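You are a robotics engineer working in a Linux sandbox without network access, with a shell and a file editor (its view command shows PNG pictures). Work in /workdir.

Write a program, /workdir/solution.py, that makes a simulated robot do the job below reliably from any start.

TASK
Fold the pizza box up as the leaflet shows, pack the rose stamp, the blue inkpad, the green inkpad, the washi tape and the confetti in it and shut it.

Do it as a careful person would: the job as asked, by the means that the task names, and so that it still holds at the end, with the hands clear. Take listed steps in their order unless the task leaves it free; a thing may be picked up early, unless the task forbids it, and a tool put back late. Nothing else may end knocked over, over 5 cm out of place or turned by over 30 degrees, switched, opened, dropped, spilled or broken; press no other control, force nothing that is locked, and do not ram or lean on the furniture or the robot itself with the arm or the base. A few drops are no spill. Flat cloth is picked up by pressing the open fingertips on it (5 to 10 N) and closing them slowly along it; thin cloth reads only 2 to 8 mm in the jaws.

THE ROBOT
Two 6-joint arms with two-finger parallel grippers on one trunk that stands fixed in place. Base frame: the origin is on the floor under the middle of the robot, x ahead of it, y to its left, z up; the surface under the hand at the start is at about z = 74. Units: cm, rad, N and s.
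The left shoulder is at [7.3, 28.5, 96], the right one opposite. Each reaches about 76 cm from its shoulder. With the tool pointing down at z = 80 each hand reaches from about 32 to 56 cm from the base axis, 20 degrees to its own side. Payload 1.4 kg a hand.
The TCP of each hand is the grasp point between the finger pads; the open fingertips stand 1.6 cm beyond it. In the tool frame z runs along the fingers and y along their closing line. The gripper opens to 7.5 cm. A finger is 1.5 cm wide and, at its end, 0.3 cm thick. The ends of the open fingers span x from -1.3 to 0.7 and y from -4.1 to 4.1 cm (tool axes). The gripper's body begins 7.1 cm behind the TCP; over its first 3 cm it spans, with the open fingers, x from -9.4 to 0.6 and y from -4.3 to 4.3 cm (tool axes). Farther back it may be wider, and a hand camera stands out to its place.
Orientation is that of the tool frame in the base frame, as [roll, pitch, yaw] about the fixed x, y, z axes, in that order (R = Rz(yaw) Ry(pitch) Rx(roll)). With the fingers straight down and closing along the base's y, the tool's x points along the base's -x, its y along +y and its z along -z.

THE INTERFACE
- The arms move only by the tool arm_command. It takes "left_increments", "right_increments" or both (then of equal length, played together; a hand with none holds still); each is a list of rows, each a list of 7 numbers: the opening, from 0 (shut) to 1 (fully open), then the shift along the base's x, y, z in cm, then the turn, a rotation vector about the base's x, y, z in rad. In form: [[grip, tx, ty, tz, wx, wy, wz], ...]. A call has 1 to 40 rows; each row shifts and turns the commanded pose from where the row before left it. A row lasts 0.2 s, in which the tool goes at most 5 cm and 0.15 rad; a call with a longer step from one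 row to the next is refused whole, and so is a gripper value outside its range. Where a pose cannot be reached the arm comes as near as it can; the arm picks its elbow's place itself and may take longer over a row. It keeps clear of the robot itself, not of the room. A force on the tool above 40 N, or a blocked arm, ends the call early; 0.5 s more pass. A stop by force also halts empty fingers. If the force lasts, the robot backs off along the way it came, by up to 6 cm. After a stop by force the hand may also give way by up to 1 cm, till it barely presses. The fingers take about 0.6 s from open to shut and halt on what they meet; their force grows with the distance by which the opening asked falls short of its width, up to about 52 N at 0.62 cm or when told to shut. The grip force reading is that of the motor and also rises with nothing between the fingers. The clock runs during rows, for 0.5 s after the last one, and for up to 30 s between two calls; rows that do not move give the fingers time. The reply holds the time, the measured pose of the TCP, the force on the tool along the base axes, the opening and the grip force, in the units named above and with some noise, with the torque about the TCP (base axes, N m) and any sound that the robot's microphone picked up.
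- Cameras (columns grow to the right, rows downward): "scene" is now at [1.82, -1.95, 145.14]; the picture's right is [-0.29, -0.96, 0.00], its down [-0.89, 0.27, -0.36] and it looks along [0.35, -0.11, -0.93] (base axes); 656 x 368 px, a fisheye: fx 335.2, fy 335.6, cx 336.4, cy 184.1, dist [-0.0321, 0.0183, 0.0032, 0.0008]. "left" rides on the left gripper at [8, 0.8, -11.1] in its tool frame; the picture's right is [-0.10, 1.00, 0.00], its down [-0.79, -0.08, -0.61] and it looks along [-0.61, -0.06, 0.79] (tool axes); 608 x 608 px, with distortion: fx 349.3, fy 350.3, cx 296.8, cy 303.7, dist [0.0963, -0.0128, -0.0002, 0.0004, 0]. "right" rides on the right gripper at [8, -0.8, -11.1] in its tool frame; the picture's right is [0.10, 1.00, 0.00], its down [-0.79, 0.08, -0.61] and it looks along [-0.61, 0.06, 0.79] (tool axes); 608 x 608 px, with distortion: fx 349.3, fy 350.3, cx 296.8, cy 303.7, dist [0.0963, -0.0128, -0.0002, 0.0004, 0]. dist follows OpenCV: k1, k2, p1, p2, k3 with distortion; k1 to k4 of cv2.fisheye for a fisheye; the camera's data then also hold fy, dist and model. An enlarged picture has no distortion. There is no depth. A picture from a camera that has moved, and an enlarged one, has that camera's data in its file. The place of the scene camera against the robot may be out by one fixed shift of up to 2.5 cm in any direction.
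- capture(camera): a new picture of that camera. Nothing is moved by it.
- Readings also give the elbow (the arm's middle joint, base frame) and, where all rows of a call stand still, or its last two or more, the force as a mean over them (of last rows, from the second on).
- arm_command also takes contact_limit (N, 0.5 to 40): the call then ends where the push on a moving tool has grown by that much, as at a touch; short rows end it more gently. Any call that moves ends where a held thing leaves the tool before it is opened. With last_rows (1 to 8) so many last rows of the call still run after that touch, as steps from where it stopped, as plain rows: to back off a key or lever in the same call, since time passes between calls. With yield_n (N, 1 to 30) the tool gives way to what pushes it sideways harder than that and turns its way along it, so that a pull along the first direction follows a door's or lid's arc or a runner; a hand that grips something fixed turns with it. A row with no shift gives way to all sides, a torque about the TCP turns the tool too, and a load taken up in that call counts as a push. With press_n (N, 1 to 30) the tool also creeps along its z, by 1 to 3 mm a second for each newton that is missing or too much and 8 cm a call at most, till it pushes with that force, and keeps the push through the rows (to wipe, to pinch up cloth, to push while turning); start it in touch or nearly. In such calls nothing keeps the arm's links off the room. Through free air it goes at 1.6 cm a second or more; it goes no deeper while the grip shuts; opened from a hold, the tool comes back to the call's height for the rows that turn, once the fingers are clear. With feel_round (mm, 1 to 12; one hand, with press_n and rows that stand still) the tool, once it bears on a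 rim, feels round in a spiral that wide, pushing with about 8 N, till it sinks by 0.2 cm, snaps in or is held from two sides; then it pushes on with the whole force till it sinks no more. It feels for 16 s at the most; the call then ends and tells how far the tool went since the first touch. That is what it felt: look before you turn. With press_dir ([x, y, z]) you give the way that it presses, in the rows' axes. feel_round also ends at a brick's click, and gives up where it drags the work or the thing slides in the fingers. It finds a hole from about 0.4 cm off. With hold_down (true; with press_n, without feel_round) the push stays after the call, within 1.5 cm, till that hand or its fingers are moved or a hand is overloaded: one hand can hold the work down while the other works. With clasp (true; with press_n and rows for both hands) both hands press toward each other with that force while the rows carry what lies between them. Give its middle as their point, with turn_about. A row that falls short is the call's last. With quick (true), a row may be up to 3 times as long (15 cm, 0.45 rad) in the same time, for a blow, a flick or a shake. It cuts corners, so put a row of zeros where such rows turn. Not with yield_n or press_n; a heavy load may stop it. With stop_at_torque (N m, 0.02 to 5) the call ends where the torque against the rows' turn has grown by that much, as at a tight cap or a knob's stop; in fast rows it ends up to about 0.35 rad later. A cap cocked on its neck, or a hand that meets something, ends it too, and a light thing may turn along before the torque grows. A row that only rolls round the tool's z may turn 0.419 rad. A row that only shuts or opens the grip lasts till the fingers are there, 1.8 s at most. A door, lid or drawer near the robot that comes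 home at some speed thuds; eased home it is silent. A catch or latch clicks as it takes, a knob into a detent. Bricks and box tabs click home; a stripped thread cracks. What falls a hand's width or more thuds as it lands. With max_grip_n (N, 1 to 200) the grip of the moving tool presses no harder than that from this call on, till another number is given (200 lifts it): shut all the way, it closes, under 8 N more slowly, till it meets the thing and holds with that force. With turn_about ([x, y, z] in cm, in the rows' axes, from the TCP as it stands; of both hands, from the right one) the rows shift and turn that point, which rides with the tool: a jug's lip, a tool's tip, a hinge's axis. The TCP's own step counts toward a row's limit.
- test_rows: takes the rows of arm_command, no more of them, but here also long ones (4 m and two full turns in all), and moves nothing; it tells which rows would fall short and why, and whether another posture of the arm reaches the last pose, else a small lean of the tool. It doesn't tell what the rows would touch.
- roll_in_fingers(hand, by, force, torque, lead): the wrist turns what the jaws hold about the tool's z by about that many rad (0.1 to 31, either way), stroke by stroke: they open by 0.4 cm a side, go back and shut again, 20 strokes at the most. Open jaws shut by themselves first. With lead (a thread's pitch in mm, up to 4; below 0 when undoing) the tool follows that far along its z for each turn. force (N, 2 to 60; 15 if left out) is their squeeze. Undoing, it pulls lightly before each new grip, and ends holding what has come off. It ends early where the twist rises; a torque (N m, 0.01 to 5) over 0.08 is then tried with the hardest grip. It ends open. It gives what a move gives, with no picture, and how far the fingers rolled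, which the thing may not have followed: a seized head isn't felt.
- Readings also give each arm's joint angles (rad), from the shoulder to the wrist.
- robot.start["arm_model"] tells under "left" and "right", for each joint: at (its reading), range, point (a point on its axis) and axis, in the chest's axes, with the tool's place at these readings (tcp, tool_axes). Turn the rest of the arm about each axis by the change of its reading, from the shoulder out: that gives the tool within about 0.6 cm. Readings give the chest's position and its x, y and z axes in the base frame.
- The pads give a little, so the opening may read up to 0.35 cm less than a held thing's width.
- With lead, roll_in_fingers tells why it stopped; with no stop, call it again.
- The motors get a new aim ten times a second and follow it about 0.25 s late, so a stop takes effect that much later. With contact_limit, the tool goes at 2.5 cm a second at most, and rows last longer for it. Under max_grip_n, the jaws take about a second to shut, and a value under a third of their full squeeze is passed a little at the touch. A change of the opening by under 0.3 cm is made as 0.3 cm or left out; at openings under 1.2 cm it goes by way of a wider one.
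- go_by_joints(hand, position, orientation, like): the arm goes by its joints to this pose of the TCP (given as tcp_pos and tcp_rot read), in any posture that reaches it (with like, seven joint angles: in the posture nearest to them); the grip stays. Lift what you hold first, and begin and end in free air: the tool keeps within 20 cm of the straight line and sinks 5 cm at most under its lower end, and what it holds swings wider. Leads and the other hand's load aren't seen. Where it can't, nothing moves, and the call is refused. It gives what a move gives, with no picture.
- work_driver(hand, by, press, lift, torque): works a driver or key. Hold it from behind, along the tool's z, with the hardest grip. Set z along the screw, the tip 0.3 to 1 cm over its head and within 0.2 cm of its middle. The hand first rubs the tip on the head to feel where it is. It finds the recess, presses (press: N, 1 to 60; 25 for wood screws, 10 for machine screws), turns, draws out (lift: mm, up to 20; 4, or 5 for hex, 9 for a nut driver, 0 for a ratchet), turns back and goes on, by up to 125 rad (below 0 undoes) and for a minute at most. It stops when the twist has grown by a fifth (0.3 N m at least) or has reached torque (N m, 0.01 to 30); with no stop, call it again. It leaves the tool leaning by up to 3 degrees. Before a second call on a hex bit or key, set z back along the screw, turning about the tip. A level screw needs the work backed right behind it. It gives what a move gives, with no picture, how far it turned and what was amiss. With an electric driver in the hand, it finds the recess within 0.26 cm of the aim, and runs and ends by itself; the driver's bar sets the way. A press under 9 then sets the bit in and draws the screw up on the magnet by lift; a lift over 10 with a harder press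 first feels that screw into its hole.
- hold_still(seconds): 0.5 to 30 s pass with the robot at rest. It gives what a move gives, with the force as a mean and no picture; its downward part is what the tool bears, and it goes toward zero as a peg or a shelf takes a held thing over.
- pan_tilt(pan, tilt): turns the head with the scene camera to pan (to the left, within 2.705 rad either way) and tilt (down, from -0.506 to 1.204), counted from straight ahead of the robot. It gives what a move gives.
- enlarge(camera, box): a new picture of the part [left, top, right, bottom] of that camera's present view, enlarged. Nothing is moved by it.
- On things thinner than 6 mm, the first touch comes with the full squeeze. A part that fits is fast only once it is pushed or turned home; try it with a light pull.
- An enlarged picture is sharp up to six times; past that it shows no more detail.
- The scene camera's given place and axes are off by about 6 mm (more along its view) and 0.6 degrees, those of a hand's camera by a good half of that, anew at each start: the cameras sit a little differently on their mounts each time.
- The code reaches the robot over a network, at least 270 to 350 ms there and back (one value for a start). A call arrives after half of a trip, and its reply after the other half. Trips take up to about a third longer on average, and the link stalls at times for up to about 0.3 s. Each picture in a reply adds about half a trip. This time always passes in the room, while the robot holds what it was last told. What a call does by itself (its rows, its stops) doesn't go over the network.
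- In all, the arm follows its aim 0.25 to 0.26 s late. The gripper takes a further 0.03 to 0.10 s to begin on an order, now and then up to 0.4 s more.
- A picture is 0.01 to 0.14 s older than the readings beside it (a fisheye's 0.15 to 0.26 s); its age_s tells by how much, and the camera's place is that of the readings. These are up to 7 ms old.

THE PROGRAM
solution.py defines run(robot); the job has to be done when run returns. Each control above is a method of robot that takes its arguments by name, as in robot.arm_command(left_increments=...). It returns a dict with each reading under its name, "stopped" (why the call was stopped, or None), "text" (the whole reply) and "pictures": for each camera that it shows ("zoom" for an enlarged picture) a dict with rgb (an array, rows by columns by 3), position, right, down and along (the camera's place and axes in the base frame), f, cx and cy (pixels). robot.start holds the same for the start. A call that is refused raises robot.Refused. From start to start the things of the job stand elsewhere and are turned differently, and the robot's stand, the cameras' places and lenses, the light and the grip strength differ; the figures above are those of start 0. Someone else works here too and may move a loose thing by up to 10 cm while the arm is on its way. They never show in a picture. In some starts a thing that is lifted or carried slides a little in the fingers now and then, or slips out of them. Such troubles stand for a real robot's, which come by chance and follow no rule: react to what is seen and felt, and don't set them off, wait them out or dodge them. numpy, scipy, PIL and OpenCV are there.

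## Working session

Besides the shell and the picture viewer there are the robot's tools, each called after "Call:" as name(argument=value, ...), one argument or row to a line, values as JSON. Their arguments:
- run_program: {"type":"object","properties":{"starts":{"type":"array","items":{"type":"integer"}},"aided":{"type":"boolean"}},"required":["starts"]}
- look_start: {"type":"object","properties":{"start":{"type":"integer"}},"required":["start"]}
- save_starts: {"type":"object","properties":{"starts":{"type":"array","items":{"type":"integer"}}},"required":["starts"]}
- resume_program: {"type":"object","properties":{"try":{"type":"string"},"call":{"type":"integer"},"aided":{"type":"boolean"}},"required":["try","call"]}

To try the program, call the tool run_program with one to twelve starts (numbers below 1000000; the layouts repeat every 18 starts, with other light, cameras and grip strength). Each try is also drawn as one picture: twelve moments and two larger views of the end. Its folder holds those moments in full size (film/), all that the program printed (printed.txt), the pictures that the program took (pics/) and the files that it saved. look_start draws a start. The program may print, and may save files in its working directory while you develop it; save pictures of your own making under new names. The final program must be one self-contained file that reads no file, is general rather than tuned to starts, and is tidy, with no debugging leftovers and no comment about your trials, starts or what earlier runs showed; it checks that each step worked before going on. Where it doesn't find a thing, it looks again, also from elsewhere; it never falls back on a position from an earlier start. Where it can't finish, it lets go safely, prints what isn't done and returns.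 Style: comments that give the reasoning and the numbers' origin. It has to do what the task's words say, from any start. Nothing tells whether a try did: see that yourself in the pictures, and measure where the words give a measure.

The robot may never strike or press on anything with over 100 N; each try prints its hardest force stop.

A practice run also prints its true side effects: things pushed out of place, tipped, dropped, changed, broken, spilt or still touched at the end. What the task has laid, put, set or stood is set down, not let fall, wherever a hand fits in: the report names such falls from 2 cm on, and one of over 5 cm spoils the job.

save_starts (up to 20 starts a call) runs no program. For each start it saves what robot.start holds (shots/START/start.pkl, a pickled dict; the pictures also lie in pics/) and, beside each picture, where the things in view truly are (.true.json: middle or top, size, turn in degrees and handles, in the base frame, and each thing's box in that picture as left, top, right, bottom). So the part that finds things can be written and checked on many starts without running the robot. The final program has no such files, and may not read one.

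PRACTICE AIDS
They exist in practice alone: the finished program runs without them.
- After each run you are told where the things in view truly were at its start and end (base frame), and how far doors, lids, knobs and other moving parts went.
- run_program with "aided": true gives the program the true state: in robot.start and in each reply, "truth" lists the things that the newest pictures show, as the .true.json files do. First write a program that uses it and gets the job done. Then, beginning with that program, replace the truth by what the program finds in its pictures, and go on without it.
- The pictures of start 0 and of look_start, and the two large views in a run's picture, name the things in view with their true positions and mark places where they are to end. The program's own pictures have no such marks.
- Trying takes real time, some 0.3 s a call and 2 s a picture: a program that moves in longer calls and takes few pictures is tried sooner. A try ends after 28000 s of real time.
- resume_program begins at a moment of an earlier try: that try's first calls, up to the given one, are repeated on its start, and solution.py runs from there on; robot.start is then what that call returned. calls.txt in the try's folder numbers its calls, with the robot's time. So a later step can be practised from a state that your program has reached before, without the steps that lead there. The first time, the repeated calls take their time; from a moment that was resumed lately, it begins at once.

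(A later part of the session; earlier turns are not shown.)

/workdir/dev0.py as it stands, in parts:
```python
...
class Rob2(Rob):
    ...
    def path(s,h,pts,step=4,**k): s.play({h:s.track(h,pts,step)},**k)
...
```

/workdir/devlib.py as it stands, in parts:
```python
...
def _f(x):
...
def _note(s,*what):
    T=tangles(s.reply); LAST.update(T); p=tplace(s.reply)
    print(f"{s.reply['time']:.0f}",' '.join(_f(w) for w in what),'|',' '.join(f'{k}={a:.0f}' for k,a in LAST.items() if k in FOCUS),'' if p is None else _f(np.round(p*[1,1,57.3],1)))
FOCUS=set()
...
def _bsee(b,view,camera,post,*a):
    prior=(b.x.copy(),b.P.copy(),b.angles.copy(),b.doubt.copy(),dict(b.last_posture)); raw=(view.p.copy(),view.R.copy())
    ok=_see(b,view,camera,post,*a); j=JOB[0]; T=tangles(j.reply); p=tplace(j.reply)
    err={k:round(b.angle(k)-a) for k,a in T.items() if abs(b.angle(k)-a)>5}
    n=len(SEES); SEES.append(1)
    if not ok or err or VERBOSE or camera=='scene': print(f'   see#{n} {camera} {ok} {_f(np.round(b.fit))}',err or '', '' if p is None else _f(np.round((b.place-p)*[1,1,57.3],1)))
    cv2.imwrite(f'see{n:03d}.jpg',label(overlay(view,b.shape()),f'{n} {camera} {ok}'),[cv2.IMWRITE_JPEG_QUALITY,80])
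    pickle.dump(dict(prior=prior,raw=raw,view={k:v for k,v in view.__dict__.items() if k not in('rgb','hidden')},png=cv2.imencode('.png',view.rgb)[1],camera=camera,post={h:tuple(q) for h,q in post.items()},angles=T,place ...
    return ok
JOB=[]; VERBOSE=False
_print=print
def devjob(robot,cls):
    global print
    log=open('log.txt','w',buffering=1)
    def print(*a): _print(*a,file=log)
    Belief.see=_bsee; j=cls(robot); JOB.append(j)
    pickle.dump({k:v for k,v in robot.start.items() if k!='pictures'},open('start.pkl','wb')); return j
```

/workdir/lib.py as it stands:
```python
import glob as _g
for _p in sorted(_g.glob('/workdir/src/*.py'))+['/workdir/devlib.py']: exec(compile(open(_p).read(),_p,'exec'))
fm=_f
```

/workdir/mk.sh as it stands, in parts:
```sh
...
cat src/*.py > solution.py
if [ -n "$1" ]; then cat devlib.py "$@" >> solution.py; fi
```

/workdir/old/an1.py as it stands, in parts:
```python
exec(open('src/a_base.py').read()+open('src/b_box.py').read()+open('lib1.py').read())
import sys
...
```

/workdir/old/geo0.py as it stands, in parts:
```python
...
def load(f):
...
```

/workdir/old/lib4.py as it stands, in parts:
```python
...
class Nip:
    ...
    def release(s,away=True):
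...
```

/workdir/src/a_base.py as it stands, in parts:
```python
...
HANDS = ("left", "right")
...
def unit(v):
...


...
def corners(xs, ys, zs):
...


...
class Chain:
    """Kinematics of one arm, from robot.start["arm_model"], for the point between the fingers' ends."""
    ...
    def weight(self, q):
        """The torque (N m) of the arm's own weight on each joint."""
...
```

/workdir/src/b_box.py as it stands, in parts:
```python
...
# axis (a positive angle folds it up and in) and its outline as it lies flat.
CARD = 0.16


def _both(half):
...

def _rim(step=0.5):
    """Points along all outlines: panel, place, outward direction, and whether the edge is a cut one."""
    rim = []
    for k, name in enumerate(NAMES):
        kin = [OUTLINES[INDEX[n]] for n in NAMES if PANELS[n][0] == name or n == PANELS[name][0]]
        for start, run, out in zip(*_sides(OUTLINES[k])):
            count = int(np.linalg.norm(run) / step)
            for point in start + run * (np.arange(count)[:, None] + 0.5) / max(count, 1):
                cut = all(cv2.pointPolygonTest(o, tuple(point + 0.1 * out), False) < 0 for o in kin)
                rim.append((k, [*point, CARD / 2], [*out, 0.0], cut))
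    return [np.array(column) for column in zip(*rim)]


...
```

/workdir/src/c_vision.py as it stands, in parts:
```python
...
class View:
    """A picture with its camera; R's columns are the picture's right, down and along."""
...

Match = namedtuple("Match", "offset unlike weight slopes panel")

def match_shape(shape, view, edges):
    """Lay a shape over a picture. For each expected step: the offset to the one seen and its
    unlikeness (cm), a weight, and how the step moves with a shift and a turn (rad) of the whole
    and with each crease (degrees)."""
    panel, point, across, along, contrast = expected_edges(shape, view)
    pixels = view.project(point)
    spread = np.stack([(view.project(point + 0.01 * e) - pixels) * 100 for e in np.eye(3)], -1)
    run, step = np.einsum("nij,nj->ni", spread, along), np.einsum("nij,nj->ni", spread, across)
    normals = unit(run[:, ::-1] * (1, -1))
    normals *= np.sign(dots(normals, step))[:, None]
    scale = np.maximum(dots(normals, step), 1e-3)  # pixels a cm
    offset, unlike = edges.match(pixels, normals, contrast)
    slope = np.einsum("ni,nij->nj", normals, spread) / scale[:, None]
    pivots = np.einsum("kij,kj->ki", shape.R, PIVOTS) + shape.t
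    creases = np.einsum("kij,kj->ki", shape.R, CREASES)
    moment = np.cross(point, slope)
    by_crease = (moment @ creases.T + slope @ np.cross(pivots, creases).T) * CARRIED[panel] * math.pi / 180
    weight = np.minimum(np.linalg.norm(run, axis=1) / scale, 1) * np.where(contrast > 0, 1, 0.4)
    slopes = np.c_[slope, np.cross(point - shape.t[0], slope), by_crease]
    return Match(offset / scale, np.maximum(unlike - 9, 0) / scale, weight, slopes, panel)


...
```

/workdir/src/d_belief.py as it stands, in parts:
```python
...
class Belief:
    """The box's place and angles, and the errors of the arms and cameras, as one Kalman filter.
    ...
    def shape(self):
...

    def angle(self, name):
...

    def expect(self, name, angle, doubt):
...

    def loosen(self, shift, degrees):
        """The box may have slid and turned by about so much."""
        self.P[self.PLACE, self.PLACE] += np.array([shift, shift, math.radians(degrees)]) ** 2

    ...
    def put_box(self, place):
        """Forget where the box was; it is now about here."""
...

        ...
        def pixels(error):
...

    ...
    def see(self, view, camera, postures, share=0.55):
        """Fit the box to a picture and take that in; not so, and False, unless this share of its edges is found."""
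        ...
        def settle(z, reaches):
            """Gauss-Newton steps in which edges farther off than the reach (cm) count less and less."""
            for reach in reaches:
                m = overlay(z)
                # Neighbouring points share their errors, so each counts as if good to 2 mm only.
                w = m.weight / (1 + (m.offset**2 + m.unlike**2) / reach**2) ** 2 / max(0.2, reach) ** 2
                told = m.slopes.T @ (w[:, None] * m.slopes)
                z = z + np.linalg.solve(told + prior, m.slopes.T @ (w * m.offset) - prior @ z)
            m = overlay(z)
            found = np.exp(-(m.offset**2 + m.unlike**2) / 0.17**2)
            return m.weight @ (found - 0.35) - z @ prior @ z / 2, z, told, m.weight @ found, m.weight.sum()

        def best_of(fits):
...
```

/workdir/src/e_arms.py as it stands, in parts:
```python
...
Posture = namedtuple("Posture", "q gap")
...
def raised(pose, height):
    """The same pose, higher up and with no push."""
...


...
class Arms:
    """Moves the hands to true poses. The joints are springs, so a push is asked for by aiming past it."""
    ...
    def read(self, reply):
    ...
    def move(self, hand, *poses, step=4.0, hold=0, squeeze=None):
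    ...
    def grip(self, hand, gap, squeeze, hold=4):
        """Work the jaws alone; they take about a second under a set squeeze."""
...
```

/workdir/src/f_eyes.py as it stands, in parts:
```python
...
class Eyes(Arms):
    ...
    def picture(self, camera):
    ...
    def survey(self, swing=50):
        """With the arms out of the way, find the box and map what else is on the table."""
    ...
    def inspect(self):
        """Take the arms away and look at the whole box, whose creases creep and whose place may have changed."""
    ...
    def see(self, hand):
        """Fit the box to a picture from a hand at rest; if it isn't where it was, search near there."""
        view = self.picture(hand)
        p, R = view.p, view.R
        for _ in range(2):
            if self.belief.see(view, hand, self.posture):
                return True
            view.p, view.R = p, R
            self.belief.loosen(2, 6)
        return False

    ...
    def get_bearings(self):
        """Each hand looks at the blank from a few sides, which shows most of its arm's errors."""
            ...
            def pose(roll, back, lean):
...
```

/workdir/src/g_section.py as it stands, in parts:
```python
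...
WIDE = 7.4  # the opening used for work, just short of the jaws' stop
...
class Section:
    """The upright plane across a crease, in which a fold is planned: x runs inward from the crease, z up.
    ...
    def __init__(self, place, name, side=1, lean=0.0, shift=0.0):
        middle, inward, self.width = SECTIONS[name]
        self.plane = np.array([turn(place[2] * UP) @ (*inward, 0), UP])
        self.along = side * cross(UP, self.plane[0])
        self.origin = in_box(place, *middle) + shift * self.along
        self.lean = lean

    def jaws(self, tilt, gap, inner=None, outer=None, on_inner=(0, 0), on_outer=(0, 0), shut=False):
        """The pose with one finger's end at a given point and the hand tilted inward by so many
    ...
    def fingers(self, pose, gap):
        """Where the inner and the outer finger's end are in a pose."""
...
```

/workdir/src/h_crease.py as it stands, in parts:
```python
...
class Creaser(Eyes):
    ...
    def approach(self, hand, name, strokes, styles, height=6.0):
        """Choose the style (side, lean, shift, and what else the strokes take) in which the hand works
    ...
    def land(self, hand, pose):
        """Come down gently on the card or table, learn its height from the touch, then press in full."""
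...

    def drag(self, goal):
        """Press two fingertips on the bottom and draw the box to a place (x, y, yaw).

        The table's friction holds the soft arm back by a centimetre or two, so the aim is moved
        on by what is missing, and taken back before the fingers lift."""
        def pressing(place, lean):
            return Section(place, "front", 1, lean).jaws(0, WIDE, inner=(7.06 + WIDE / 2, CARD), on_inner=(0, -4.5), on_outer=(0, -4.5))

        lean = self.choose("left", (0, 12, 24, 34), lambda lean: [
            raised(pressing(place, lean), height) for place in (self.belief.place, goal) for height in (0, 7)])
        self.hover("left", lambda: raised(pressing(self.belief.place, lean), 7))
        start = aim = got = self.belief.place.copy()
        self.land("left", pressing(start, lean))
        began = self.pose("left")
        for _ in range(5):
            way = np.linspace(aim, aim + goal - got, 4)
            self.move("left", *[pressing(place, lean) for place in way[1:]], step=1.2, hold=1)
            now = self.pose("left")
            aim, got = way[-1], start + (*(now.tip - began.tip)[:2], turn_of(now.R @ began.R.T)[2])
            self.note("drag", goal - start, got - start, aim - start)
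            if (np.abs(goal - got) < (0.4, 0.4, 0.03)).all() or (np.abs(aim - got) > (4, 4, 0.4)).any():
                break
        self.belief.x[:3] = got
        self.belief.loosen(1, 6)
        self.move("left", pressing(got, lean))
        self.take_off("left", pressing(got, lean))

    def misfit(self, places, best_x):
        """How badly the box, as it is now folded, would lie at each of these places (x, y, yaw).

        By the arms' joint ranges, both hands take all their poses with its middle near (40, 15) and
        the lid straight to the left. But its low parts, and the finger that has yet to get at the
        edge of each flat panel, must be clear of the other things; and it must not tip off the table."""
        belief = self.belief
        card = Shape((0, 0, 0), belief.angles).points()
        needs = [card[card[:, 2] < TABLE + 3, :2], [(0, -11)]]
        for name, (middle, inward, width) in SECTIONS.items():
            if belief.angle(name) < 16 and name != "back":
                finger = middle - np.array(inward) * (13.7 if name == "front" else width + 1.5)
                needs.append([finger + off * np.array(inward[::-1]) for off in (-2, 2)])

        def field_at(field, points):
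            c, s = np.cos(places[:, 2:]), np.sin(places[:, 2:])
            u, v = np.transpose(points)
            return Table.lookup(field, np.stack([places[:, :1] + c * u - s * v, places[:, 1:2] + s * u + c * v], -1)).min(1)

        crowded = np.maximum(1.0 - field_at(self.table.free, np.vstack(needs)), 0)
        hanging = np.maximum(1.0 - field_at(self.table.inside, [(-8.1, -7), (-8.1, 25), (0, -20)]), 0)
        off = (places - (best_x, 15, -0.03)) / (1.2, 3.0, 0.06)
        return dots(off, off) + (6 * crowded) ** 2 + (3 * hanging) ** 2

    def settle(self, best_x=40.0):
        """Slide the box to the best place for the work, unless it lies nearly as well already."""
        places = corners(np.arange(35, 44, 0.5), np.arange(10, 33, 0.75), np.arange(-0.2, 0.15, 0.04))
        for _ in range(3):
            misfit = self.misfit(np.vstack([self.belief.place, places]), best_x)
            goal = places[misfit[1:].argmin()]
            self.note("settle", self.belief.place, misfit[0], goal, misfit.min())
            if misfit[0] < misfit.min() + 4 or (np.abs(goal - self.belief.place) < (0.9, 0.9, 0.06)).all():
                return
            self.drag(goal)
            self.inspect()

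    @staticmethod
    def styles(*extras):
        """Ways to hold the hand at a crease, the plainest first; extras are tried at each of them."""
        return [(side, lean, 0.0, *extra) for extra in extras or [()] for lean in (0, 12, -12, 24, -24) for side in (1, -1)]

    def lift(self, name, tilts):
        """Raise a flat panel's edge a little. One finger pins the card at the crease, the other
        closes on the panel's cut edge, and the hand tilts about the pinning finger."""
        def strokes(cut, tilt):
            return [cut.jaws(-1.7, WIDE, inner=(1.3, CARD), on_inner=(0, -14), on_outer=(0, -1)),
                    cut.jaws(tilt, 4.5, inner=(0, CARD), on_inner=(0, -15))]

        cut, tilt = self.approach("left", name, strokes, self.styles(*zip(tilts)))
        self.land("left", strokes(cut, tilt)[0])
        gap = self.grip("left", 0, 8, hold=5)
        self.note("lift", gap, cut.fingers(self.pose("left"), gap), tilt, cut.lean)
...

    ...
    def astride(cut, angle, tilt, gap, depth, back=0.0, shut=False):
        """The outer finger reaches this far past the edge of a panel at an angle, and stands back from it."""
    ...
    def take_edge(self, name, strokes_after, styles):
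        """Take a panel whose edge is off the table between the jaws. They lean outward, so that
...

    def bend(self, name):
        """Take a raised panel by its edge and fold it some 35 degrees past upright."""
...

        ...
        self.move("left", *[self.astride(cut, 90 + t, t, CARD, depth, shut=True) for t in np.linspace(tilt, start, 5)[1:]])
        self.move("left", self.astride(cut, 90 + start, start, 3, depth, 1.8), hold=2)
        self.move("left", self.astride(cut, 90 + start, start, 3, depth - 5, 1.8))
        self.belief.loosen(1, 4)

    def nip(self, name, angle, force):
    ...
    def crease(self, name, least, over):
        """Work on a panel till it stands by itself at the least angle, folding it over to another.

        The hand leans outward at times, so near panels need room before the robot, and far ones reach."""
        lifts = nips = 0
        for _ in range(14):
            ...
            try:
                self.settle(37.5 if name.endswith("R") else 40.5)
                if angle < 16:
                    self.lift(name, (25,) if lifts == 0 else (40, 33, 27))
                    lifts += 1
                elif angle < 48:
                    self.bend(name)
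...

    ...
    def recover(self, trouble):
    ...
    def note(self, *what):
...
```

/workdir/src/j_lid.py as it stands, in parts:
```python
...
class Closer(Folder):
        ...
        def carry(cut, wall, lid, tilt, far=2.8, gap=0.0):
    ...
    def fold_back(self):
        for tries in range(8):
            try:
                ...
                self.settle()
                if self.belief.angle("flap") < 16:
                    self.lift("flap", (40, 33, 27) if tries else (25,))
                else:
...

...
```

```bash
cd /workdir && python3 - <<'E'
p='src/c_vision.py'; s=open(p).read()
s=s.replace('Match = namedtuple("Match", "offset unlike weight slopes panel")','Match = namedtuple("Match", "offset unlike weight slopes panel pixels across")')
s=s.replace('''    return Match(offset / scale, np.maximum(unlike - 9, 0) / scale, weight, slopes, panel)
''','''    return Match(offset / scale, np.maximum(unlike - 9, 0) / scale, weight, slopes, panel, pixels, normals / scale[:, None])


def shared_weights(m):
    """The weights of a match, shared out where several expected steps claim the same one in the picture."""
    apart = m.pixels[None] - m.pixels[:, None]
    across, along = (np.abs(np.einsum("ijk,ik->ij", apart, way)) for way in (m.across, m.across[:, ::-1] * (1, -1)))
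    same = (unit(m.across) @ unit(m.across).T > 0.7) * np.clip(2 - across / 0.2, 0, 1) * np.clip(1 - along / RIM_STEP, 0, 1)
    return m.weight / np.maximum(same @ m.weight, 1)
''')
open(p,'w').write(s)
p='src/b_box.py'; s=open(p).read()
s=s.replace('def _rim(step=0.5):','def _rim():').replace('np.linalg.norm(run) / step)','np.linalg.norm(run) / RIM_STEP)').replace('CARD = 0.16\n','CARD = 0.16\nRIM_STEP = 0.5  # between the points by which an outline is compared with a picture\n')
open(p,'w').write(s)
p='src/d_belief.py'; s=open(p).read()
s=s.replace('''            found = np.exp(-(m.offset**2 + m.unlike**2) / 0.17**2)
            return m.weight @ (found - 0.35) - z @ prior @ z / 2, z, told, m.weight @ found, m.weight.sum()
''','''            weight, found = shared_weights(m), np.exp(-(m.offset**2 + m.unlike**2) / 0.17**2)
            return weight @ (found - 0.35) - z @ prior @ z / 2, z, told, weight @ found, weight.sum()
''')
open(p,'w').write(s)
E
cat >> lib.py <<'E'
def resee(f,prep=None,share=.55):
    import os
    d=pickle.load(open(f,'rb')); st=pickle.load(open(os.path.dirname(f)+'/start.pkl','rb'))
    b=Belief({h:Chain(st,h) for h in HANDS}); b.x,b.P,b.angles,b.doubt,b.last_posture=d['prior']
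    v=View.__new__(View); v.__dict__=dict(d['view']); v.rgb=cv2.imdecode(d['png'],1); v.hidden=np.zeros(v.rgb.shape[:2],np.uint8); v.p,v.R=d['raw']
    if prep: prep(b,d)
    t=time.process_time(); ok=b.see(v,d['camera'],{h:Posture(*q) for h,q in d['post'].items()},share); t=time.process_time()-t
    return ok,b,v,d,{k:round(b.angle(k)-a,1) for k,a in d['angles'].items() if abs(b.angle(k)-a)>2.5},t
E
cat > t7.py <<'E'
from lib import *
for r in ('059_start1','059_start10','059_start12'):
    n=0
    for l in open(f'runs/{r}/log.txt'):
        if 'scene' in l and '{' in l and n<1:
            n+=1; f=f'runs/{r}/see{int(l.split()[0][4:]):03d}.pkl'
            ok,b,v,d,e,t=resee(f); print(f,ok,fm(b.fit),e,f'{t:.1f}')
E
python3 t7.py
```

```text
runs/059_start1/see089.pkl True [263.17 327.73] {} 0.2
runs/059_start10/see138.pkl True [266.8 327.73] {} 0.2
```

```bash
cd /workdir && python3 - <<'E'
p='src/h_crease.py'; s=open(p).read()
a=s.index('    def drag(self'); b=s.index('    def misfit')
s=s[:a]+s[b:]
a=s.index('    def settle(self'); b=s.index('    @staticmethod\n    def styles')
s=s[:a]+'''    def carry(self, name, goal):
        """Take a standing side wall between the jaws and draw the box to another place (x, y, yaw)."""
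        def strokes(cut, depth, tilt):
            return [self.astride(cut.at(place), 90 + tilt, tilt, CARD, depth, shut=True)
                    for place in np.linspace(self.belief.place, goal, 4)]

        tilts = np.clip(self.belief.angle(name) - 90, -20, 0) * np.array([1, 0.5, 0])
        cut, depth, tilt = self.take_edge(name, strokes, self.styles(*zip(tilts)))
        poses = strokes(cut, depth, tilt)
        self.belief.loosen(3, 10)
        self.move("left", *[raised(pose, 0.3) for pose in poses], poses[-1], step=1.5, hold=1)
        self.belief.put_box(goal)
        self.release(cut.at(goal), tilt, depth)

    def settle(self, best_x=40.0):
        """Move the box to the best place for the work, unless it lies nearly as well already
        or has no wall yet to be taken by."""
        belief = self.belief
        places = corners(np.arange(35, 44, 0.5), np.arange(10, 33, 0.75), np.arange(-0.2, 0.15, 0.04))
        for _ in range(2):
            misfit = self.misfit(np.vstack([belief.place, places]), best_x)
            goal = places[misfit[1:].argmin()]
            walls = [name for name in self.sides_by_reach(min(belief.place[0], goal[0])) if belief.angle(name) > 48]
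            if not walls or misfit[0] < misfit.min() + 4 or (np.abs(goal - belief.place) < (0.7, 0.7, 0.05)).all():
                return
            self.note("settle", belief.place, misfit[0], goal, misfit.min())
            self.carry(walls[0], goal)
            self.inspect()

    @staticmethod
    def sides_by_reach(x):
        """The two side walls of a box this far ahead, the handier one first."""
        return ("sideL", "sideR") if x > 38 else ("sideR", "sideL")

'''+s[b:]
s=s.replace('''        self.move("left", self.astride(cut, 90 + start, start, 3, depth, 1.8), hold=2)
        self.move("left", self.astride(cut, 90 + start, start, 3, depth - 5, 1.8))
        self.belief.loosen(1, 4)
''','''        self.release(cut, start, depth)
''')
s=s.replace('''    def bend(self, name):''','''    def release(self, cut, tilt, depth):
        """Open the jaws round a panel that they hold, and draw them off it."""
        self.move("left", self.astride(cut, 90 + tilt, tilt, 3.4, depth, 1.9), hold=2)
        self.move("left", self.astride(cut, 90 + tilt, tilt, 3.4, depth - 5, 1.9))
        self.belief.loosen(1, 4)

    def bend(self, name):''')
s=s.replace('37.5 if name.endswith("R") else 40.5','38 if name.endswith("R") else 40').replace('if angle < 16:','if angle < 18:').replace('belief.angle(name) < 16 and','belief.angle(name) < 18 and')
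a=s.index('    def lift(self'); b=s.index('    @staticmethod\n    def astride')
s=s[:a]+'''    def lift(self, name):
        """Raise a flat panel's edge a little. One finger pins the card at the crease, the other
        closes on the panel's cut edge, and the hand tilts about the pinning finger."""
        def strokes(cut, tilt):
            return [cut.jaws(-1.7, WIDE, inner=(1.3, CARD), on_inner=(0, -12), on_outer=(0, -self.V[0])),
                    cut.jaws(tilt, 4.5, inner=(0, CARD), on_inner=(0, -10))]

        cut, tilt = self.approach("left", name, strokes, self.styles((40,), (33,), (27,)))
        self.land("left", strokes(cut, tilt)[0])
        gap = self.grip("left", 0, self.V[1], hold=5)
        self.note("lift", self.V, gap, cut.fingers(self.pose("left"), gap), tilt, cut.lean)
        x = cut.fingers(self.pose("left"), gap)[0][0]
        caught = gap > 3
        self.belief.expect(name, max(self.belief.angle(name), 0.4 * tilt), 7)
        if caught:
            self.move("left", *[cut.jaws(t, gap, inner=(x, CARD), on_inner=(0, t / 8 - 15), shut=True) for t in np.linspace(0, tilt, 5)])
            self.note("lifted", self.posture["left"].gap)
        self.move("left", cut.jaws(tilt * caught, gap, inner=(x, CARD + 0.5), shut=True))
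        self.grip("left", WIDE, 40, hold=3)
        self.move("left", cut.jaws(tilt * caught / 2, WIDE, inner=(x, 7)))
        self.belief.loosen(0.5, 2)

    V = 4, 10

'''+s[b:]
s=s.replace('''                    self.lift(name, (25,) if lifts == 0 else (40, 33, 27))
                    lifts += 1
''','''                    self.lift(name)
''').replace('lifts = nips = 0','nips = 0')
open(p,'w').write(s)

p='src/j_lid.py'; s=open(p).read()
s=s.replace('self.lift("flap", (40, 33, 27) if tries else (25,))','self.lift("flap")').replace('for tries in range(8)','for _ in range(10)').replace('angle("flap") < 16','angle("flap") < 18')
open(p,'w').write(s)

p='src/g_section.py'; s=open(p).read()
s=s.replace('''        self.lean = lean
''','''        self.lean = lean
        self.at = lambda place: Section(place, name, side, lean, shift)
''')
open(p,'w').write(s)

p='src/f_eyes.py'; s=open(p).read()
s=s.replace('''        belief = self.belief
        belief.doubt = np.where(belief.angles > 3, np.maximum(belief.doubt, 3), belief.doubt)
''','''        self.belief.relax(5)
''')
s=s.replace('''        for _ in range(2):
            if self.belief.see(view, hand, self.posture):
                return True
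            view.p, view.R = p, R
            self.belief.loosen(2, 6)
''','''        for doubt in (2, 6):
            self.belief.relax(doubt)
            if self.belief.see(view, hand, self.posture):
                return True
            view.p, view.R = p, R
            self.belief.loosen(2, 6)
''')
open(p,'w').write(s)
p='src/d_belief.py'; s=open(p).read()
s=s.replace('''    def loosen(self''','''    def relax(self, doubt):
        """No crease that has been folded is known to better than this; they creep."""
        self.doubt = np.where(self.angles > 3, np.maximum(self.doubt, doubt), self.doubt)

    def loosen(self''')
open(p,'w').write(s)

p='devlib.py'; s=open(p).read()
s=s.replace('''JOB=[]; VERBOSE''','''_play=Arms.play
def _dplay(s,tracks,*a,**k):
    try: return _play(s,tracks,*a,**k)
    except Trouble as t:
        import inspect as I
        h=list(tracks)[0]
        print('  STOP in',' < '.join(f'{f.function}:{f.lineno}' for f in I.stack()[1:5]),'rows',len(tracks[h]),'tip',_f(s.pose(h).tip),'z',_f(s.pose(h).R[:,2]),'F',s.reply[h+'_contact_force'],'q',_f(s.posture[h].q),'call',NCALL[0],[l[:200] for l in s.reply['text'].splitlines() if 'reach' in l])
        raise
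Arms.play=_dplay
NCALL=[0]
class Counted:
    def __init__(s,rb): s.rb=rb; s.start=rb.start; s.Refused=rb.Refused
    def __getattr__(s,n):
        f=getattr(s.rb,n)
        def g(**k): NCALL[0]+=1; return f(**k)
        return g
JOB=[]; VERBOSE''').replace('j=cls(robot)','j=cls(Counted(robot))')
s=s.replace('''print(f"{s.reply['time']:.0f}",''','''print(f"{s.reply['time']:.0f}/{NCALL[0]}",''')
s=s.replace("if not ok or err or VERBOSE or camera=='scene':","if not ok or err or VERBOSE:")
open(p,'w').write(s)
E
cat > x3.py <<'E'
def run(robot):
    j=devjob(robot,Closer)
    j.belief.put_box([40,15,0]); j.survey(180); j.get_bearings(); j.survey()
    a,b=j.sides_by_reach(j.belief.place[0])
    Vs=[(4,10),(6,12),(2,6),(4,14)]; k=int(j.belief.place[1])
    FOCUS.add(a); j.V=Vs[k%4]; j.crease(a,55,150); j.settle(39)
    for n in (b,'wingL','wingR','flap'):
        k+=1; j.V=Vs[k%4]; FOCUS.clear(); FOCUS.add(n)
        try: j.lift(n)
        except Trouble as t: j.recover(t)
        j.inspect(); j.note('angle',n,j.belief.angle(n))
E
./mk.sh x3.py && python3 -c "import solution" && echo ok
```

```text
ok
```

Call:
run_program(
  starts=[12,1,10,3],
  aided=true,
)

```text
start 12: the program crashed; ended at 218 s after 96 calls; force stops 0; side effects: none; picture: runs/060_start12/film.png
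truly, at the start (base frame, cm): pizza box middle [31.8, 14.5, 74.1], turned -19.0 degrees; rose stamp middle [44.3, -18.0, 75.4], turned -176.0 degrees; pizza box inside top [31.9, 14.6, 74.2], turned -19.0 degrees; blue inkpad middle [44.3, -25.2, 75.3], turned 175.0 degrees; green inkpad middle [37.1, -25.1, 75.3], turned -178.0 degrees; washi tape middle [37.2, -17.9, 75.3], turned 179.0 degrees; confetti middle [41.1, -10.8, 75.4], turned 179.0 degrees; pizza box front wall middle [28.7, 5.3, 74.1], turned to -0.0 degrees (shut 90.0, open 0.0); pizza box wall top middle [27.8, 2.6, 74.1], turned to -0.0 degrees (shut 90.0, open 0.0); pizza box inner wall middle [26.9, -0.1, 74.1], turned to -0.0 degrees (shut 90.0, open 0.0); pizza box left front ear middle [18.6, 8.7, 74.1], turned to -0.0 degrees (shut 90.0, open 0.0); pizza box left side middle [21.7, 17.9, 74.1], turned to -0.0 degrees (shut 90.0, open 0.0); pizza box right front ear middle [38.8, 1.8, 74.1], turned to -0.0 degrees (shut 90.0, open 0.0); gift goods tray middle [40.9, -18.0, 74.6], turned 179.0 degrees; pizza box right side middle [42.0, 11.0, 74.1], turned to -0.0 degrees (shut 90.0, open 0.0); pizza box back wall middle [34.9, 23.6, 74.1], turned to -0.0 degrees (shut 90.0, open 0.0)
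truly, at the end (base frame, cm): pizza box middle [30.7, 15.6, 74.1], turned -19.0 degrees; rose stamp middle [44.3, -18.0, 75.4], turned -176.0 degrees; pizza box inside top [30.7, 15.8, 74.3], turned -19.0 degrees; blue inkpad middle [44.3, -25.2, 75.3], turned 175.0 degrees; green inkpad middle [37.1, -25.1, 75.3], turned -178.0 degrees; washi tape middle [37.2, -17.9, 75.3], turned 179.0 degrees; confetti middle [41.1, -10.8, 75.4], turned 179.0 degrees; pizza box left lid wing middle [27.7, 36.9, 74.1], turned to 0.6 degrees (shut 90.0, open 0.0); pizza box lid flap middle [39.6, 41.8, 74.1], turned to 0.0 degrees (shut 90.0, open 0.0); pizza box lid middle [36.8, 33.5, 74.1], turned to 0.2 degrees (shut 90.0, open 0.0); pizza box left back ear middle [23.7, 28.2, 74.2], turned to 0.2 degrees (shut 90.0, open 0.0); folded cream t-shirt middle [51.2, -45.5, 77.1], turned -89.0 degrees; pizza box back wall middle [33.8, 24.8, 74.1], turned to -0.2 degrees (shut 90.0, open 0.0); folded cream t-shirt middle [51.5, -45.1, 75.0], turned -91.0 degrees; pizza box right lid wing middle [46.0, 30.7, 74.1], turned to 0.0 degrees (shut 90.0, open 0.0); pizza box left side middle [20.5, 19.1, 74.2], turned to 1.1 degrees (shut 90.0, open 0.0)
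truly, parts that move: pizza box front wall turns from 90 (shut) to 0 (open) degrees: -0 at the start, -0 to 0.6 on the way, 0.5 at the end; pizza box wall top turns from 90 (shut) to 0 (open) degrees: -0 at the start, -0 to -0 on the way, -0 at the end; pizza box inner wall turns from 90 (shut) to 0 (open) degrees: -0 at the start, -0 to -0 on the way, -0 at the end; pizza box left front ear turns from 90 (shut) to 0 (open) degrees: -0 at the start, -0 to 0.2 on the way, 0.2 at the end; pizza box left side turns from 90 (shut) to 0 (open) degrees: -0 at the start, -0 to 1.2 on the way, 1.1 at the end; pizza box right front ear turns from 90 (shut) to 0 (open) degrees: -0 at the start, -0 to -0 on the way, -0 at the end; pizza box right side turns from 90 (shut) to 0 (open) degrees: -0 at the start, -0 to 126.9 on the way, 64.6 at the end; pizza box back wall turns from 90 (shut) to 0 (open) degrees: -0 at the start, -0.8 to 0.1 on the way, -0.2 at the end
Traceback (most recent call last):
  File "solution.py", line 1850, in run
    FOCUS.add(a); j.V=Vs[k%4]; j.crease(a,55,150); j.settle(39)
                                                   ~~~~~~~~^^^^
  File "solution.py", line 1257, in settle
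    self.carry(walls[0], goal)
    ~~~~~~~~~~^^^^^^^^^^^^^^^^
  File "solution.py", line 1238, in carry
    cut, depth, tilt = self.take_edge(name, strokes, self.styles(*zip(tilts)))
                       ~~~~~~~~~~~~~~^^^^^^^^^^^^^^^^^^^^^^^^^^^^^^^^^^^^^^^^^
  File "solution.py", line 1310, in take_edge
    cut, tilt, *more = self.approach("left", name, strokes, styles, height=5)
                       ~~~~~~~~~~~~~^^^^^^^^^^^^^^^^^^^^^^^^^^^^^^^^^^^^^^^^^
  File "solution.py", line 1177, in approach
    style = self.choose(hand, styles, poses)
  File "solution.py", line 854, in choose
    tried.append((self.ease(hand, poses_for(option), avoid), option))
                                  ~~~~~~~~~^^^^^^^^
  File "solution.py", line 1174, in poses
    first, *rest = strokes(section(style), *style[3:])
                   ~~~~~~~^^^^^^^^^^^^^^^^^^^^^^^^^^^^
  File "solution.py", line 1308, in strokes
    *strokes_after(cut, depth(cut, tilt), *more)]
     ~~~~~~~~~~~~~^^^^^^^^^^^^^^^^^^^^^^^^^^^^^^
TypeError: Creaser.carry.<locals>.strokes() missing 1 required positional argument: 'tilt'

start 1: the program crashed; ended at 351 s after 160 calls; force stops 0; side effects: none; picture: runs/060_start1/film.png
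truly, at the start (base frame, cm): pizza box middle [47.9, 20.4, 74.1], turned -9.0 degrees; rose stamp middle [43.2, -22.5, 75.4], turned 89.0 degrees; blue inkpad middle [36.1, -21.9, 75.3], turned 80.0 degrees; green inkpad middle [36.8, -14.7, 75.3], turned 87.0 degrees; washi tape middle [44.0, -15.4, 75.3], turned 84.0 degrees; confetti middle [50.8, -19.9, 75.4], turned 84.0 degrees; gift goods tray middle [43.6, -19.1, 74.6], turned 84.0 degrees; pizza box left front ear middle [35.8, 12.5, 74.1], turned to -0.0 degrees (shut 90.0, open 0.0); pizza box inner wall middle [45.4, 5.3, 74.1], turned to -0.0 degrees (shut 90.0, open 0.0); pizza box left side middle [37.3, 22.1, 74.1], turned to -0.0 degrees (shut 90.0, open 0.0); pizza box wall top middle [45.9, 8.0, 74.1], turned to -0.0 degrees (shut 90.0, open 0.0); pizza box front wall middle [46.3, 10.9, 74.1], turned to -0.0 degrees (shut 90.0, open 0.0); pizza box left back ear middle [38.8, 31.6, 74.1], turned to 0.0 degrees (shut 90.0, open 0.0); pizza box right front ear middle [56.9, 9.1, 74.1], turned to -0.0 degrees (shut 90.0, open 0.0); pizza box back wall middle [49.4, 29.9, 74.1], turned to -0.0 degrees (shut 90.0, open 0.0); pizza box right side middle [58.4, 18.7, 74.1], turned to -0.0 degrees (shut 90.0, open 0.0)
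truly, at the end (base frame, cm): pizza box middle [60.3, 20.8, 74.1], turned -10.0 degrees; rose stamp middle [43.2, -22.5, 75.4], turned 89.0 degrees; pizza box inside top [60.3, 20.9, 74.3], turned -10.0 degrees; blue inkpad middle [36.1, -21.9, 75.3], turned 80.0 degrees; green inkpad middle [36.8, -14.7, 75.3], turned 87.0 degrees; washi tape middle [44.0, -15.4, 75.3], turned 84.0 degrees; confetti middle [50.8, -19.9, 75.4], turned 84.0 degrees; pizza box left lid wing middle [54.2, 41.3, 74.2], turned to 1.3 degrees (shut 90.0, open 0.0); pizza box left back ear middle [52.2, 31.9, 75.9], turned to -1.0 degrees (shut 90.0, open 0.0); folded cream t-shirt middle [61.2, -45.5, 77.1], turned -89.0 degrees; pizza box left side middle [50.5, 22.5, 76.0], turned to 45.8 degrees (shut 90.0, open 0.0); gift goods tray middle [43.6, -19.1, 74.6], turned 84.0 degrees
truly, parts that move: pizza box left front ear turns from 90 (shut) to 0 (open) degrees: -0 at the start, -0.9 to 0.6 on the way, -0.9 at the end; pizza box inner wall turns from 90 (shut) to 0 (open) degrees: -0 at the start, -0 to 0.2 on the way, 0.1 at the end; pizza box left side turns from 90 (shut) to 0 (open) degrees: -0 at the start, -0 to 81.2 on the way, 45.8 at the end; pizza box wall top turns from 90 (shut) to 0 (open) degrees: -0 at the start, -0.1 to 0.2 on the way, 0.1 at the end; pizza box front wall turns from 90 (shut) to 0 (open) degrees: -0 at the start, -0.1 to 0.4 on the way, 0.1 at the end; pizza box left back ear turns from 90 (shut) to 0 (open) degrees: 0 at the start, -1 to 1.1 on the way, -1 at the end; pizza box right front ear turns from 90 (shut) to 0 (open) degrees: -0 at the start, -0 to -0 on the way, -0 at the end; pizza box back wall turns from 90 (shut) to 0 (open) degrees: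 -0 at the start, -0.9 to 0.2 on the way, -0.8 at the end
Traceback (most recent call last):
  File "solution.py", line 1850, in run
    FOCUS.add(a); j.V=Vs[k%4]; j.crease(a,55,150); j.settle(39)
                               ~~~~~~~~^^^^^^^^^^
  File "solution.py", line 1401, in crease
    raise GiveUp(f"the crease of the {name} doesn't hold")
<run_path>.GiveUp: the crease of the sideL doesn't hold

start 10: the program crashed; ended at 137 s after 60 calls; force stops 0; side effects: none; picture: runs/060_start10/film.png
truly, at the start (base frame, cm): pizza box middle [42.7, 29.2, 74.1], turned 10.0 degrees; rose stamp middle [39.7, -5.4, 75.4], turned 89.0 degrees; pizza box inside top [42.7, 29.4, 74.2], turned 10.0 degrees; blue inkpad middle [32.5, -4.9, 75.3], turned 81.0 degrees; green inkpad middle [33.2, 2.2, 75.3], turned 88.0 degrees; washi tape middle [40.4, 1.6, 75.3], turned 84.0 degrees; confetti middle [47.2, -2.8, 75.4], turned 84.0 degrees; pizza box left front ear middle [34.0, 17.7, 74.1], turned to -0.0 degrees (shut 90.0, open 0.0); pizza box left side middle [32.2, 27.3, 74.1], turned to -0.0 degrees (shut 90.0, open 0.0); pizza box front wall middle [44.5, 19.7, 74.1], turned to -0.0 degrees (shut 90.0, open 0.0); pizza box wall top middle [45.0, 16.9, 74.1], turned to -0.0 degrees (shut 90.0, open 0.0); pizza box inner wall middle [45.5, 14.1, 74.1], turned to -0.0 degrees (shut 90.0, open 0.0); pizza box left back ear middle [30.5, 36.7, 74.1], turned to 0.0 degrees (shut 90.0, open 0.0); pizza box back wall middle [41.0, 38.7, 74.1], turned to -0.0 degrees (shut 90.0, open 0.0); pizza box right front ear middle [55.0, 21.6, 74.1], turned to -0.0 degrees (shut 90.0, open 0.0); pizza box right side middle [53.3, 31.1, 74.1], turned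 to -0.0 degrees (shut 90.0, open 0.0)
truly, at the end (base frame, cm): pizza box middle [42.8, 29.2, 74.1], turned 11.0 degrees; rose stamp middle [39.7, -5.4, 75.4], turned 89.0 degrees; pizza box inside top [42.8, 29.4, 74.3], turned 11.0 degrees; blue inkpad middle [32.5, -4.9, 75.3], turned 81.0 degrees; green inkpad middle [33.2, 2.2, 75.3], turned 88.0 degrees; washi tape middle [40.4, 1.6, 75.3], turned 84.0 degrees; confetti middle [47.2, -2.8, 75.4], turned 84.0 degrees; pizza box left lid wing middle [29.7, 46.3, 74.1], turned to 0.2 degrees (shut 90.0, open 0.0); pizza box left back ear middle [31.9, 36.9, 76.4], turned to 0.1 degrees (shut 90.0, open 0.0); pizza box lid flap middle [37.6, 56.3, 74.1], turned to 0.0 degrees (shut 90.0, open 0.0); pizza box lid middle [39.3, 47.7, 74.1], turned to 0.1 degrees (shut 90.0, open 0.0); pizza box back wall middle [41.0, 38.7, 74.1], turned to -0.1 degrees (shut 90.0, open 0.0); pizza box left side middle [33.7, 27.5, 76.5], turned to 64.6 degrees (shut 90.0, open 0.0); pizza box right lid wing middle [48.7, 49.9, 74.1], turned to 0.6 degrees (shut 90.0, open 0.0); pizza box right back ear middle [51.5, 40.6, 74.2], turned to 0.1 degrees (shut 90.0, open 0.0); pizza box left front ear middle [35.5, 18.0, 76.4], turned to -0.1 degrees (shut 90.0, open 0.0)
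truly, parts that move: pizza box left front ear turns from 90 (shut) to 0 (open) degrees: -0 at the start, -0.1 to -0 on the way, -0.1 at the end; pizza box left side turns from 90 (shut) to 0 (open) degrees: -0 at the start, -0 to 126.4 on the way, 64.6 at the end; pizza box front wall turns from 90 (shut) to 0 (open) degrees: -0 at the start, -0 to 0.8 on the way, 0.7 at the end; pizza box wall top turns from 90 (shut) to 0 (open) degrees: -0 at the start, -0 to -0 on the way, -0 at the end; pizza box inner wall turns from 90 (shut) to 0 (open) degrees: -0 at the start, -0 to -0 on the way, -0 at the end; pizza box left back ear turns from 90 (shut) to 0 (open) degrees: 0 at the start, 0 to 0.1 on the way, 0.1 at the end; pizza box back wall turns from 90 (shut) to 0 (open) degrees: -0 at the start, -1.1 to 0.2 on the way, -0.1 at the end; pizza box right front ear turns from 90 (shut) to 0 (open) degrees: -0 at the start, -0 to -0 on the way, -0 at the end
Traceback (most recent call last):
  File "solution.py", line 1850, in run
    FOCUS.add(a); j.V=Vs[k%4]; j.crease(a,55,150); j.settle(39)
                                                   ~~~~~~~~^^^^
  File "solution.py", line 1257, in settle
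    self.carry(walls[0], goal)
    ~~~~~~~~~~^^^^^^^^^^^^^^^^
  File "solution.py", line 1238, in carry
    cut, depth, tilt = self.take_edge(name, strokes, self.styles(*zip(tilts)))
                       ~~~~~~~~~~~~~~^^^^^^^^^^^^^^^^^^^^^^^^^^^^^^^^^^^^^^^^^
  File "solution.py", line 1310, in take_edge
    cut, tilt, *more = self.approach("left", name, strokes, styles, height=5)
                       ~~~~~~~~~~~~~^^^^^^^^^^^^^^^^^^^^^^^^^^^^^^^^^^^^^^^^^
  File "solution.py", line 1177, in approach
    style = self.choose(hand, styles, poses)
  File "solution.py", line 854, in choose
    tried.append((self.ease(hand, poses_for(option), avoid), option))
                                  ~~~~~~~~~^^^^^^^^
  File "solution.py", line 1174, in poses
    first, *rest = strokes(section(style), *style[3:])
                   ~~~~~~~^^^^^^^^^^^^^^^^^^^^^^^^^^^^
  File "solution.py", line 1308, in strokes
    *strokes_after(cut, depth(cut, tilt), *more)]
     ~~~~~~~~~~~~~^^^^^^^^^^^^^^^^^^^^^^^^^^^^^^
TypeError: Creaser.carry.<locals>.strokes() missing 1 required positional argument: 'tilt'

start 3: the program crashed; ended at 134 s after 60 calls; force stops 0; side effects: none; picture: runs/060_start3/film.png
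truly, at the start (base frame, cm): pizza box middle [44.4, 13.5, 74.1], turned 3.0 degrees; rose stamp middle [38.9, -25.3, 75.4], turned 50.0 degrees; blue inkpad middle [33.7, -20.4, 75.3], turned 42.0 degrees; green inkpad middle [38.7, -15.3, 75.3], turned 49.0 degrees; washi tape middle [43.9, -20.3, 75.3], turned 45.0 degrees; confetti middle [46.4, -28.0, 75.4], turned 45.0 degrees; pizza box left front ear middle [34.3, 3.2, 74.1], turned to -0.0 degrees (shut 90.0, open 0.0); gift goods tray middle [41.3, -22.9, 74.6], turned 45.0 degrees; pizza box left side middle [33.7, 12.8, 74.1], turned to -0.0 degrees (shut 90.0, open 0.0); pizza box front wall middle [45.0, 3.8, 74.1], turned to -0.0 degrees (shut 90.0, open 0.0); pizza box wall top middle [45.1, 1.0, 74.1], turned to -0.0 degrees (shut 90.0, open 0.0); pizza box inner wall middle [45.3, -1.8, 74.1], turned to -0.0 degrees (shut 90.0, open 0.0); pizza box left back ear middle [33.1, 22.4, 74.1], turned to 0.0 degrees (shut 90.0, open 0.0); folded cream t-shirt middle [56.2, -50.5, 77.1], turned -89.0 degrees; pizza box back wall middle [43.8, 23.1, 74.1], turned to -0.0 degrees (shut 90.0, open 0.0); folded cream t-shirt middle [56.5, -50.1, 75.0], turned -91.0 degrees
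truly, at the end (base frame, cm): pizza box middle [44.0, 13.4, 74.1], turned 5.0 degrees; rose stamp middle [38.9, -25.3, 75.4], turned 50.0 degrees; pizza box inside top [44.0, 13.6, 74.3], turned 5.0 degrees; blue inkpad middle [33.7, -20.4, 75.3], turned 42.0 degrees; green inkpad middle [38.7, -15.3, 75.3], turned 49.0 degrees; washi tape middle [43.9, -20.3, 75.3], turned 45.0 degrees; confetti middle [46.4, -28.0, 75.4], turned 45.0 degrees; pizza box left lid wing middle [32.7, 31.7, 74.1], turned to 0.2 degrees (shut 90.0, open 0.0); pizza box lid flap middle [41.6, 40.9, 74.1], turned to 0.0 degrees (shut 90.0, open 0.0); pizza box lid middle [42.4, 32.2, 74.1], turned to 0.1 degrees (shut 90.0, open 0.0); pizza box left back ear middle [34.0, 22.2, 76.4], turned to 0.1 degrees (shut 90.0, open 0.0); folded cream t-shirt middle [56.2, -50.5, 77.1], turned -89.0 degrees; folded cream t-shirt middle [56.5, -50.1, 75.0], turned -91.0 degrees; gift goods tray middle [41.3, -22.9, 74.6], turned 45.0 degrees; pizza box right lid wing middle [52.0, 33.3, 74.1], turned to 0.4 degrees (shut 90.0, open 0.0); pizza box back wall middle [43.2, 23.0, 74.1], turned to -0.1 degrees (shut 90.0, open 0.0)
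truly, parts that move: pizza box left front ear turns from 90 (shut) to 0 (open) degrees: -0 at the start, -0 to -0 on the way, -0 at the end; pizza box left side turns from 90 (shut) to 0 (open) degrees: -0 at the start, -0 to 125.4 on the way, 63.9 at the end; pizza box front wall turns from 90 (shut) to 0 (open) degrees: -0 at the start, -0 to 0.7 on the way, 0.7 at the end; pizza box wall top turns from 90 (shut) to 0 (open) degrees: -0 at the start, -0 to -0 on the way, -0 at the end; pizza box inner wall turns from 90 (shut) to 0 (open) degrees: -0 at the start, -0 to -0 on the way, -0 at the end; pizza box left back ear turns from 90 (shut) to 0 (open) degrees: 0 at the start, 0 to 0.1 on the way, 0.1 at the end; pizza box back wall turns from 90 (shut) to 0 (open) degrees: -0 at the start, -1.1 to 0.2 on the way, -0.1 at the end; pizza box left lid wing turns from 90 (shut) to 0 (open) degrees: 0 at the start, 0 to 0.2 on the way, 0.2 at the end
Traceback (most recent call last):
  File "solution.py", line 1850, in run
    FOCUS.add(a); j.V=Vs[k%4]; j.crease(a,55,150); j.settle(39)
                                                   ~~~~~~~~^^^^
  File "solution.py", line 1257, in settle
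    self.carry(walls[0], goal)
    ~~~~~~~~~~^^^^^^^^^^^^^^^^
  File "solution.py", line 1238, in carry
    cut, depth, tilt = self.take_edge(name, strokes, self.styles(*zip(tilts)))
                       ~~~~~~~~~~~~~~^^^^^^^^^^^^^^^^^^^^^^^^^^^^^^^^^^^^^^^^^
  File "solution.py", line 1310, in take_edge
    cut, tilt, *more = self.approach("left", name, strokes, styles, height=5)
                       ~~~~~~~~~~~~~^^^^^^^^^^^^^^^^^^^^^^^^^^^^^^^^^^^^^^^^^
  File "solution.py", line 1177, in approach
    style = self.choose(hand, styles, poses)
  File "solution.py", line 854, in choose
    tried.append((self.ease(hand, poses_for(option), avoid), option))
                                  ~~~~~~~~~^^^^^^^^
  File "solution.py", line 1174, in poses
    first, *rest = strokes(section(style), *style[3:])
                   ~~~~~~~^^^^^^^^^^^^^^^^^^^^^^^^^^^^
  File "solution.py", line 1308, in strokes
    *strokes_after(cut, depth(cut, tilt), *more)]
     ~~~~~~~~~~~~~^^^^^^^^^^^^^^^^^^^^^^^^^^^^^^
TypeError: Creaser.carry.<locals>.strokes() missing 1 required positional argument: 'tilt'
```

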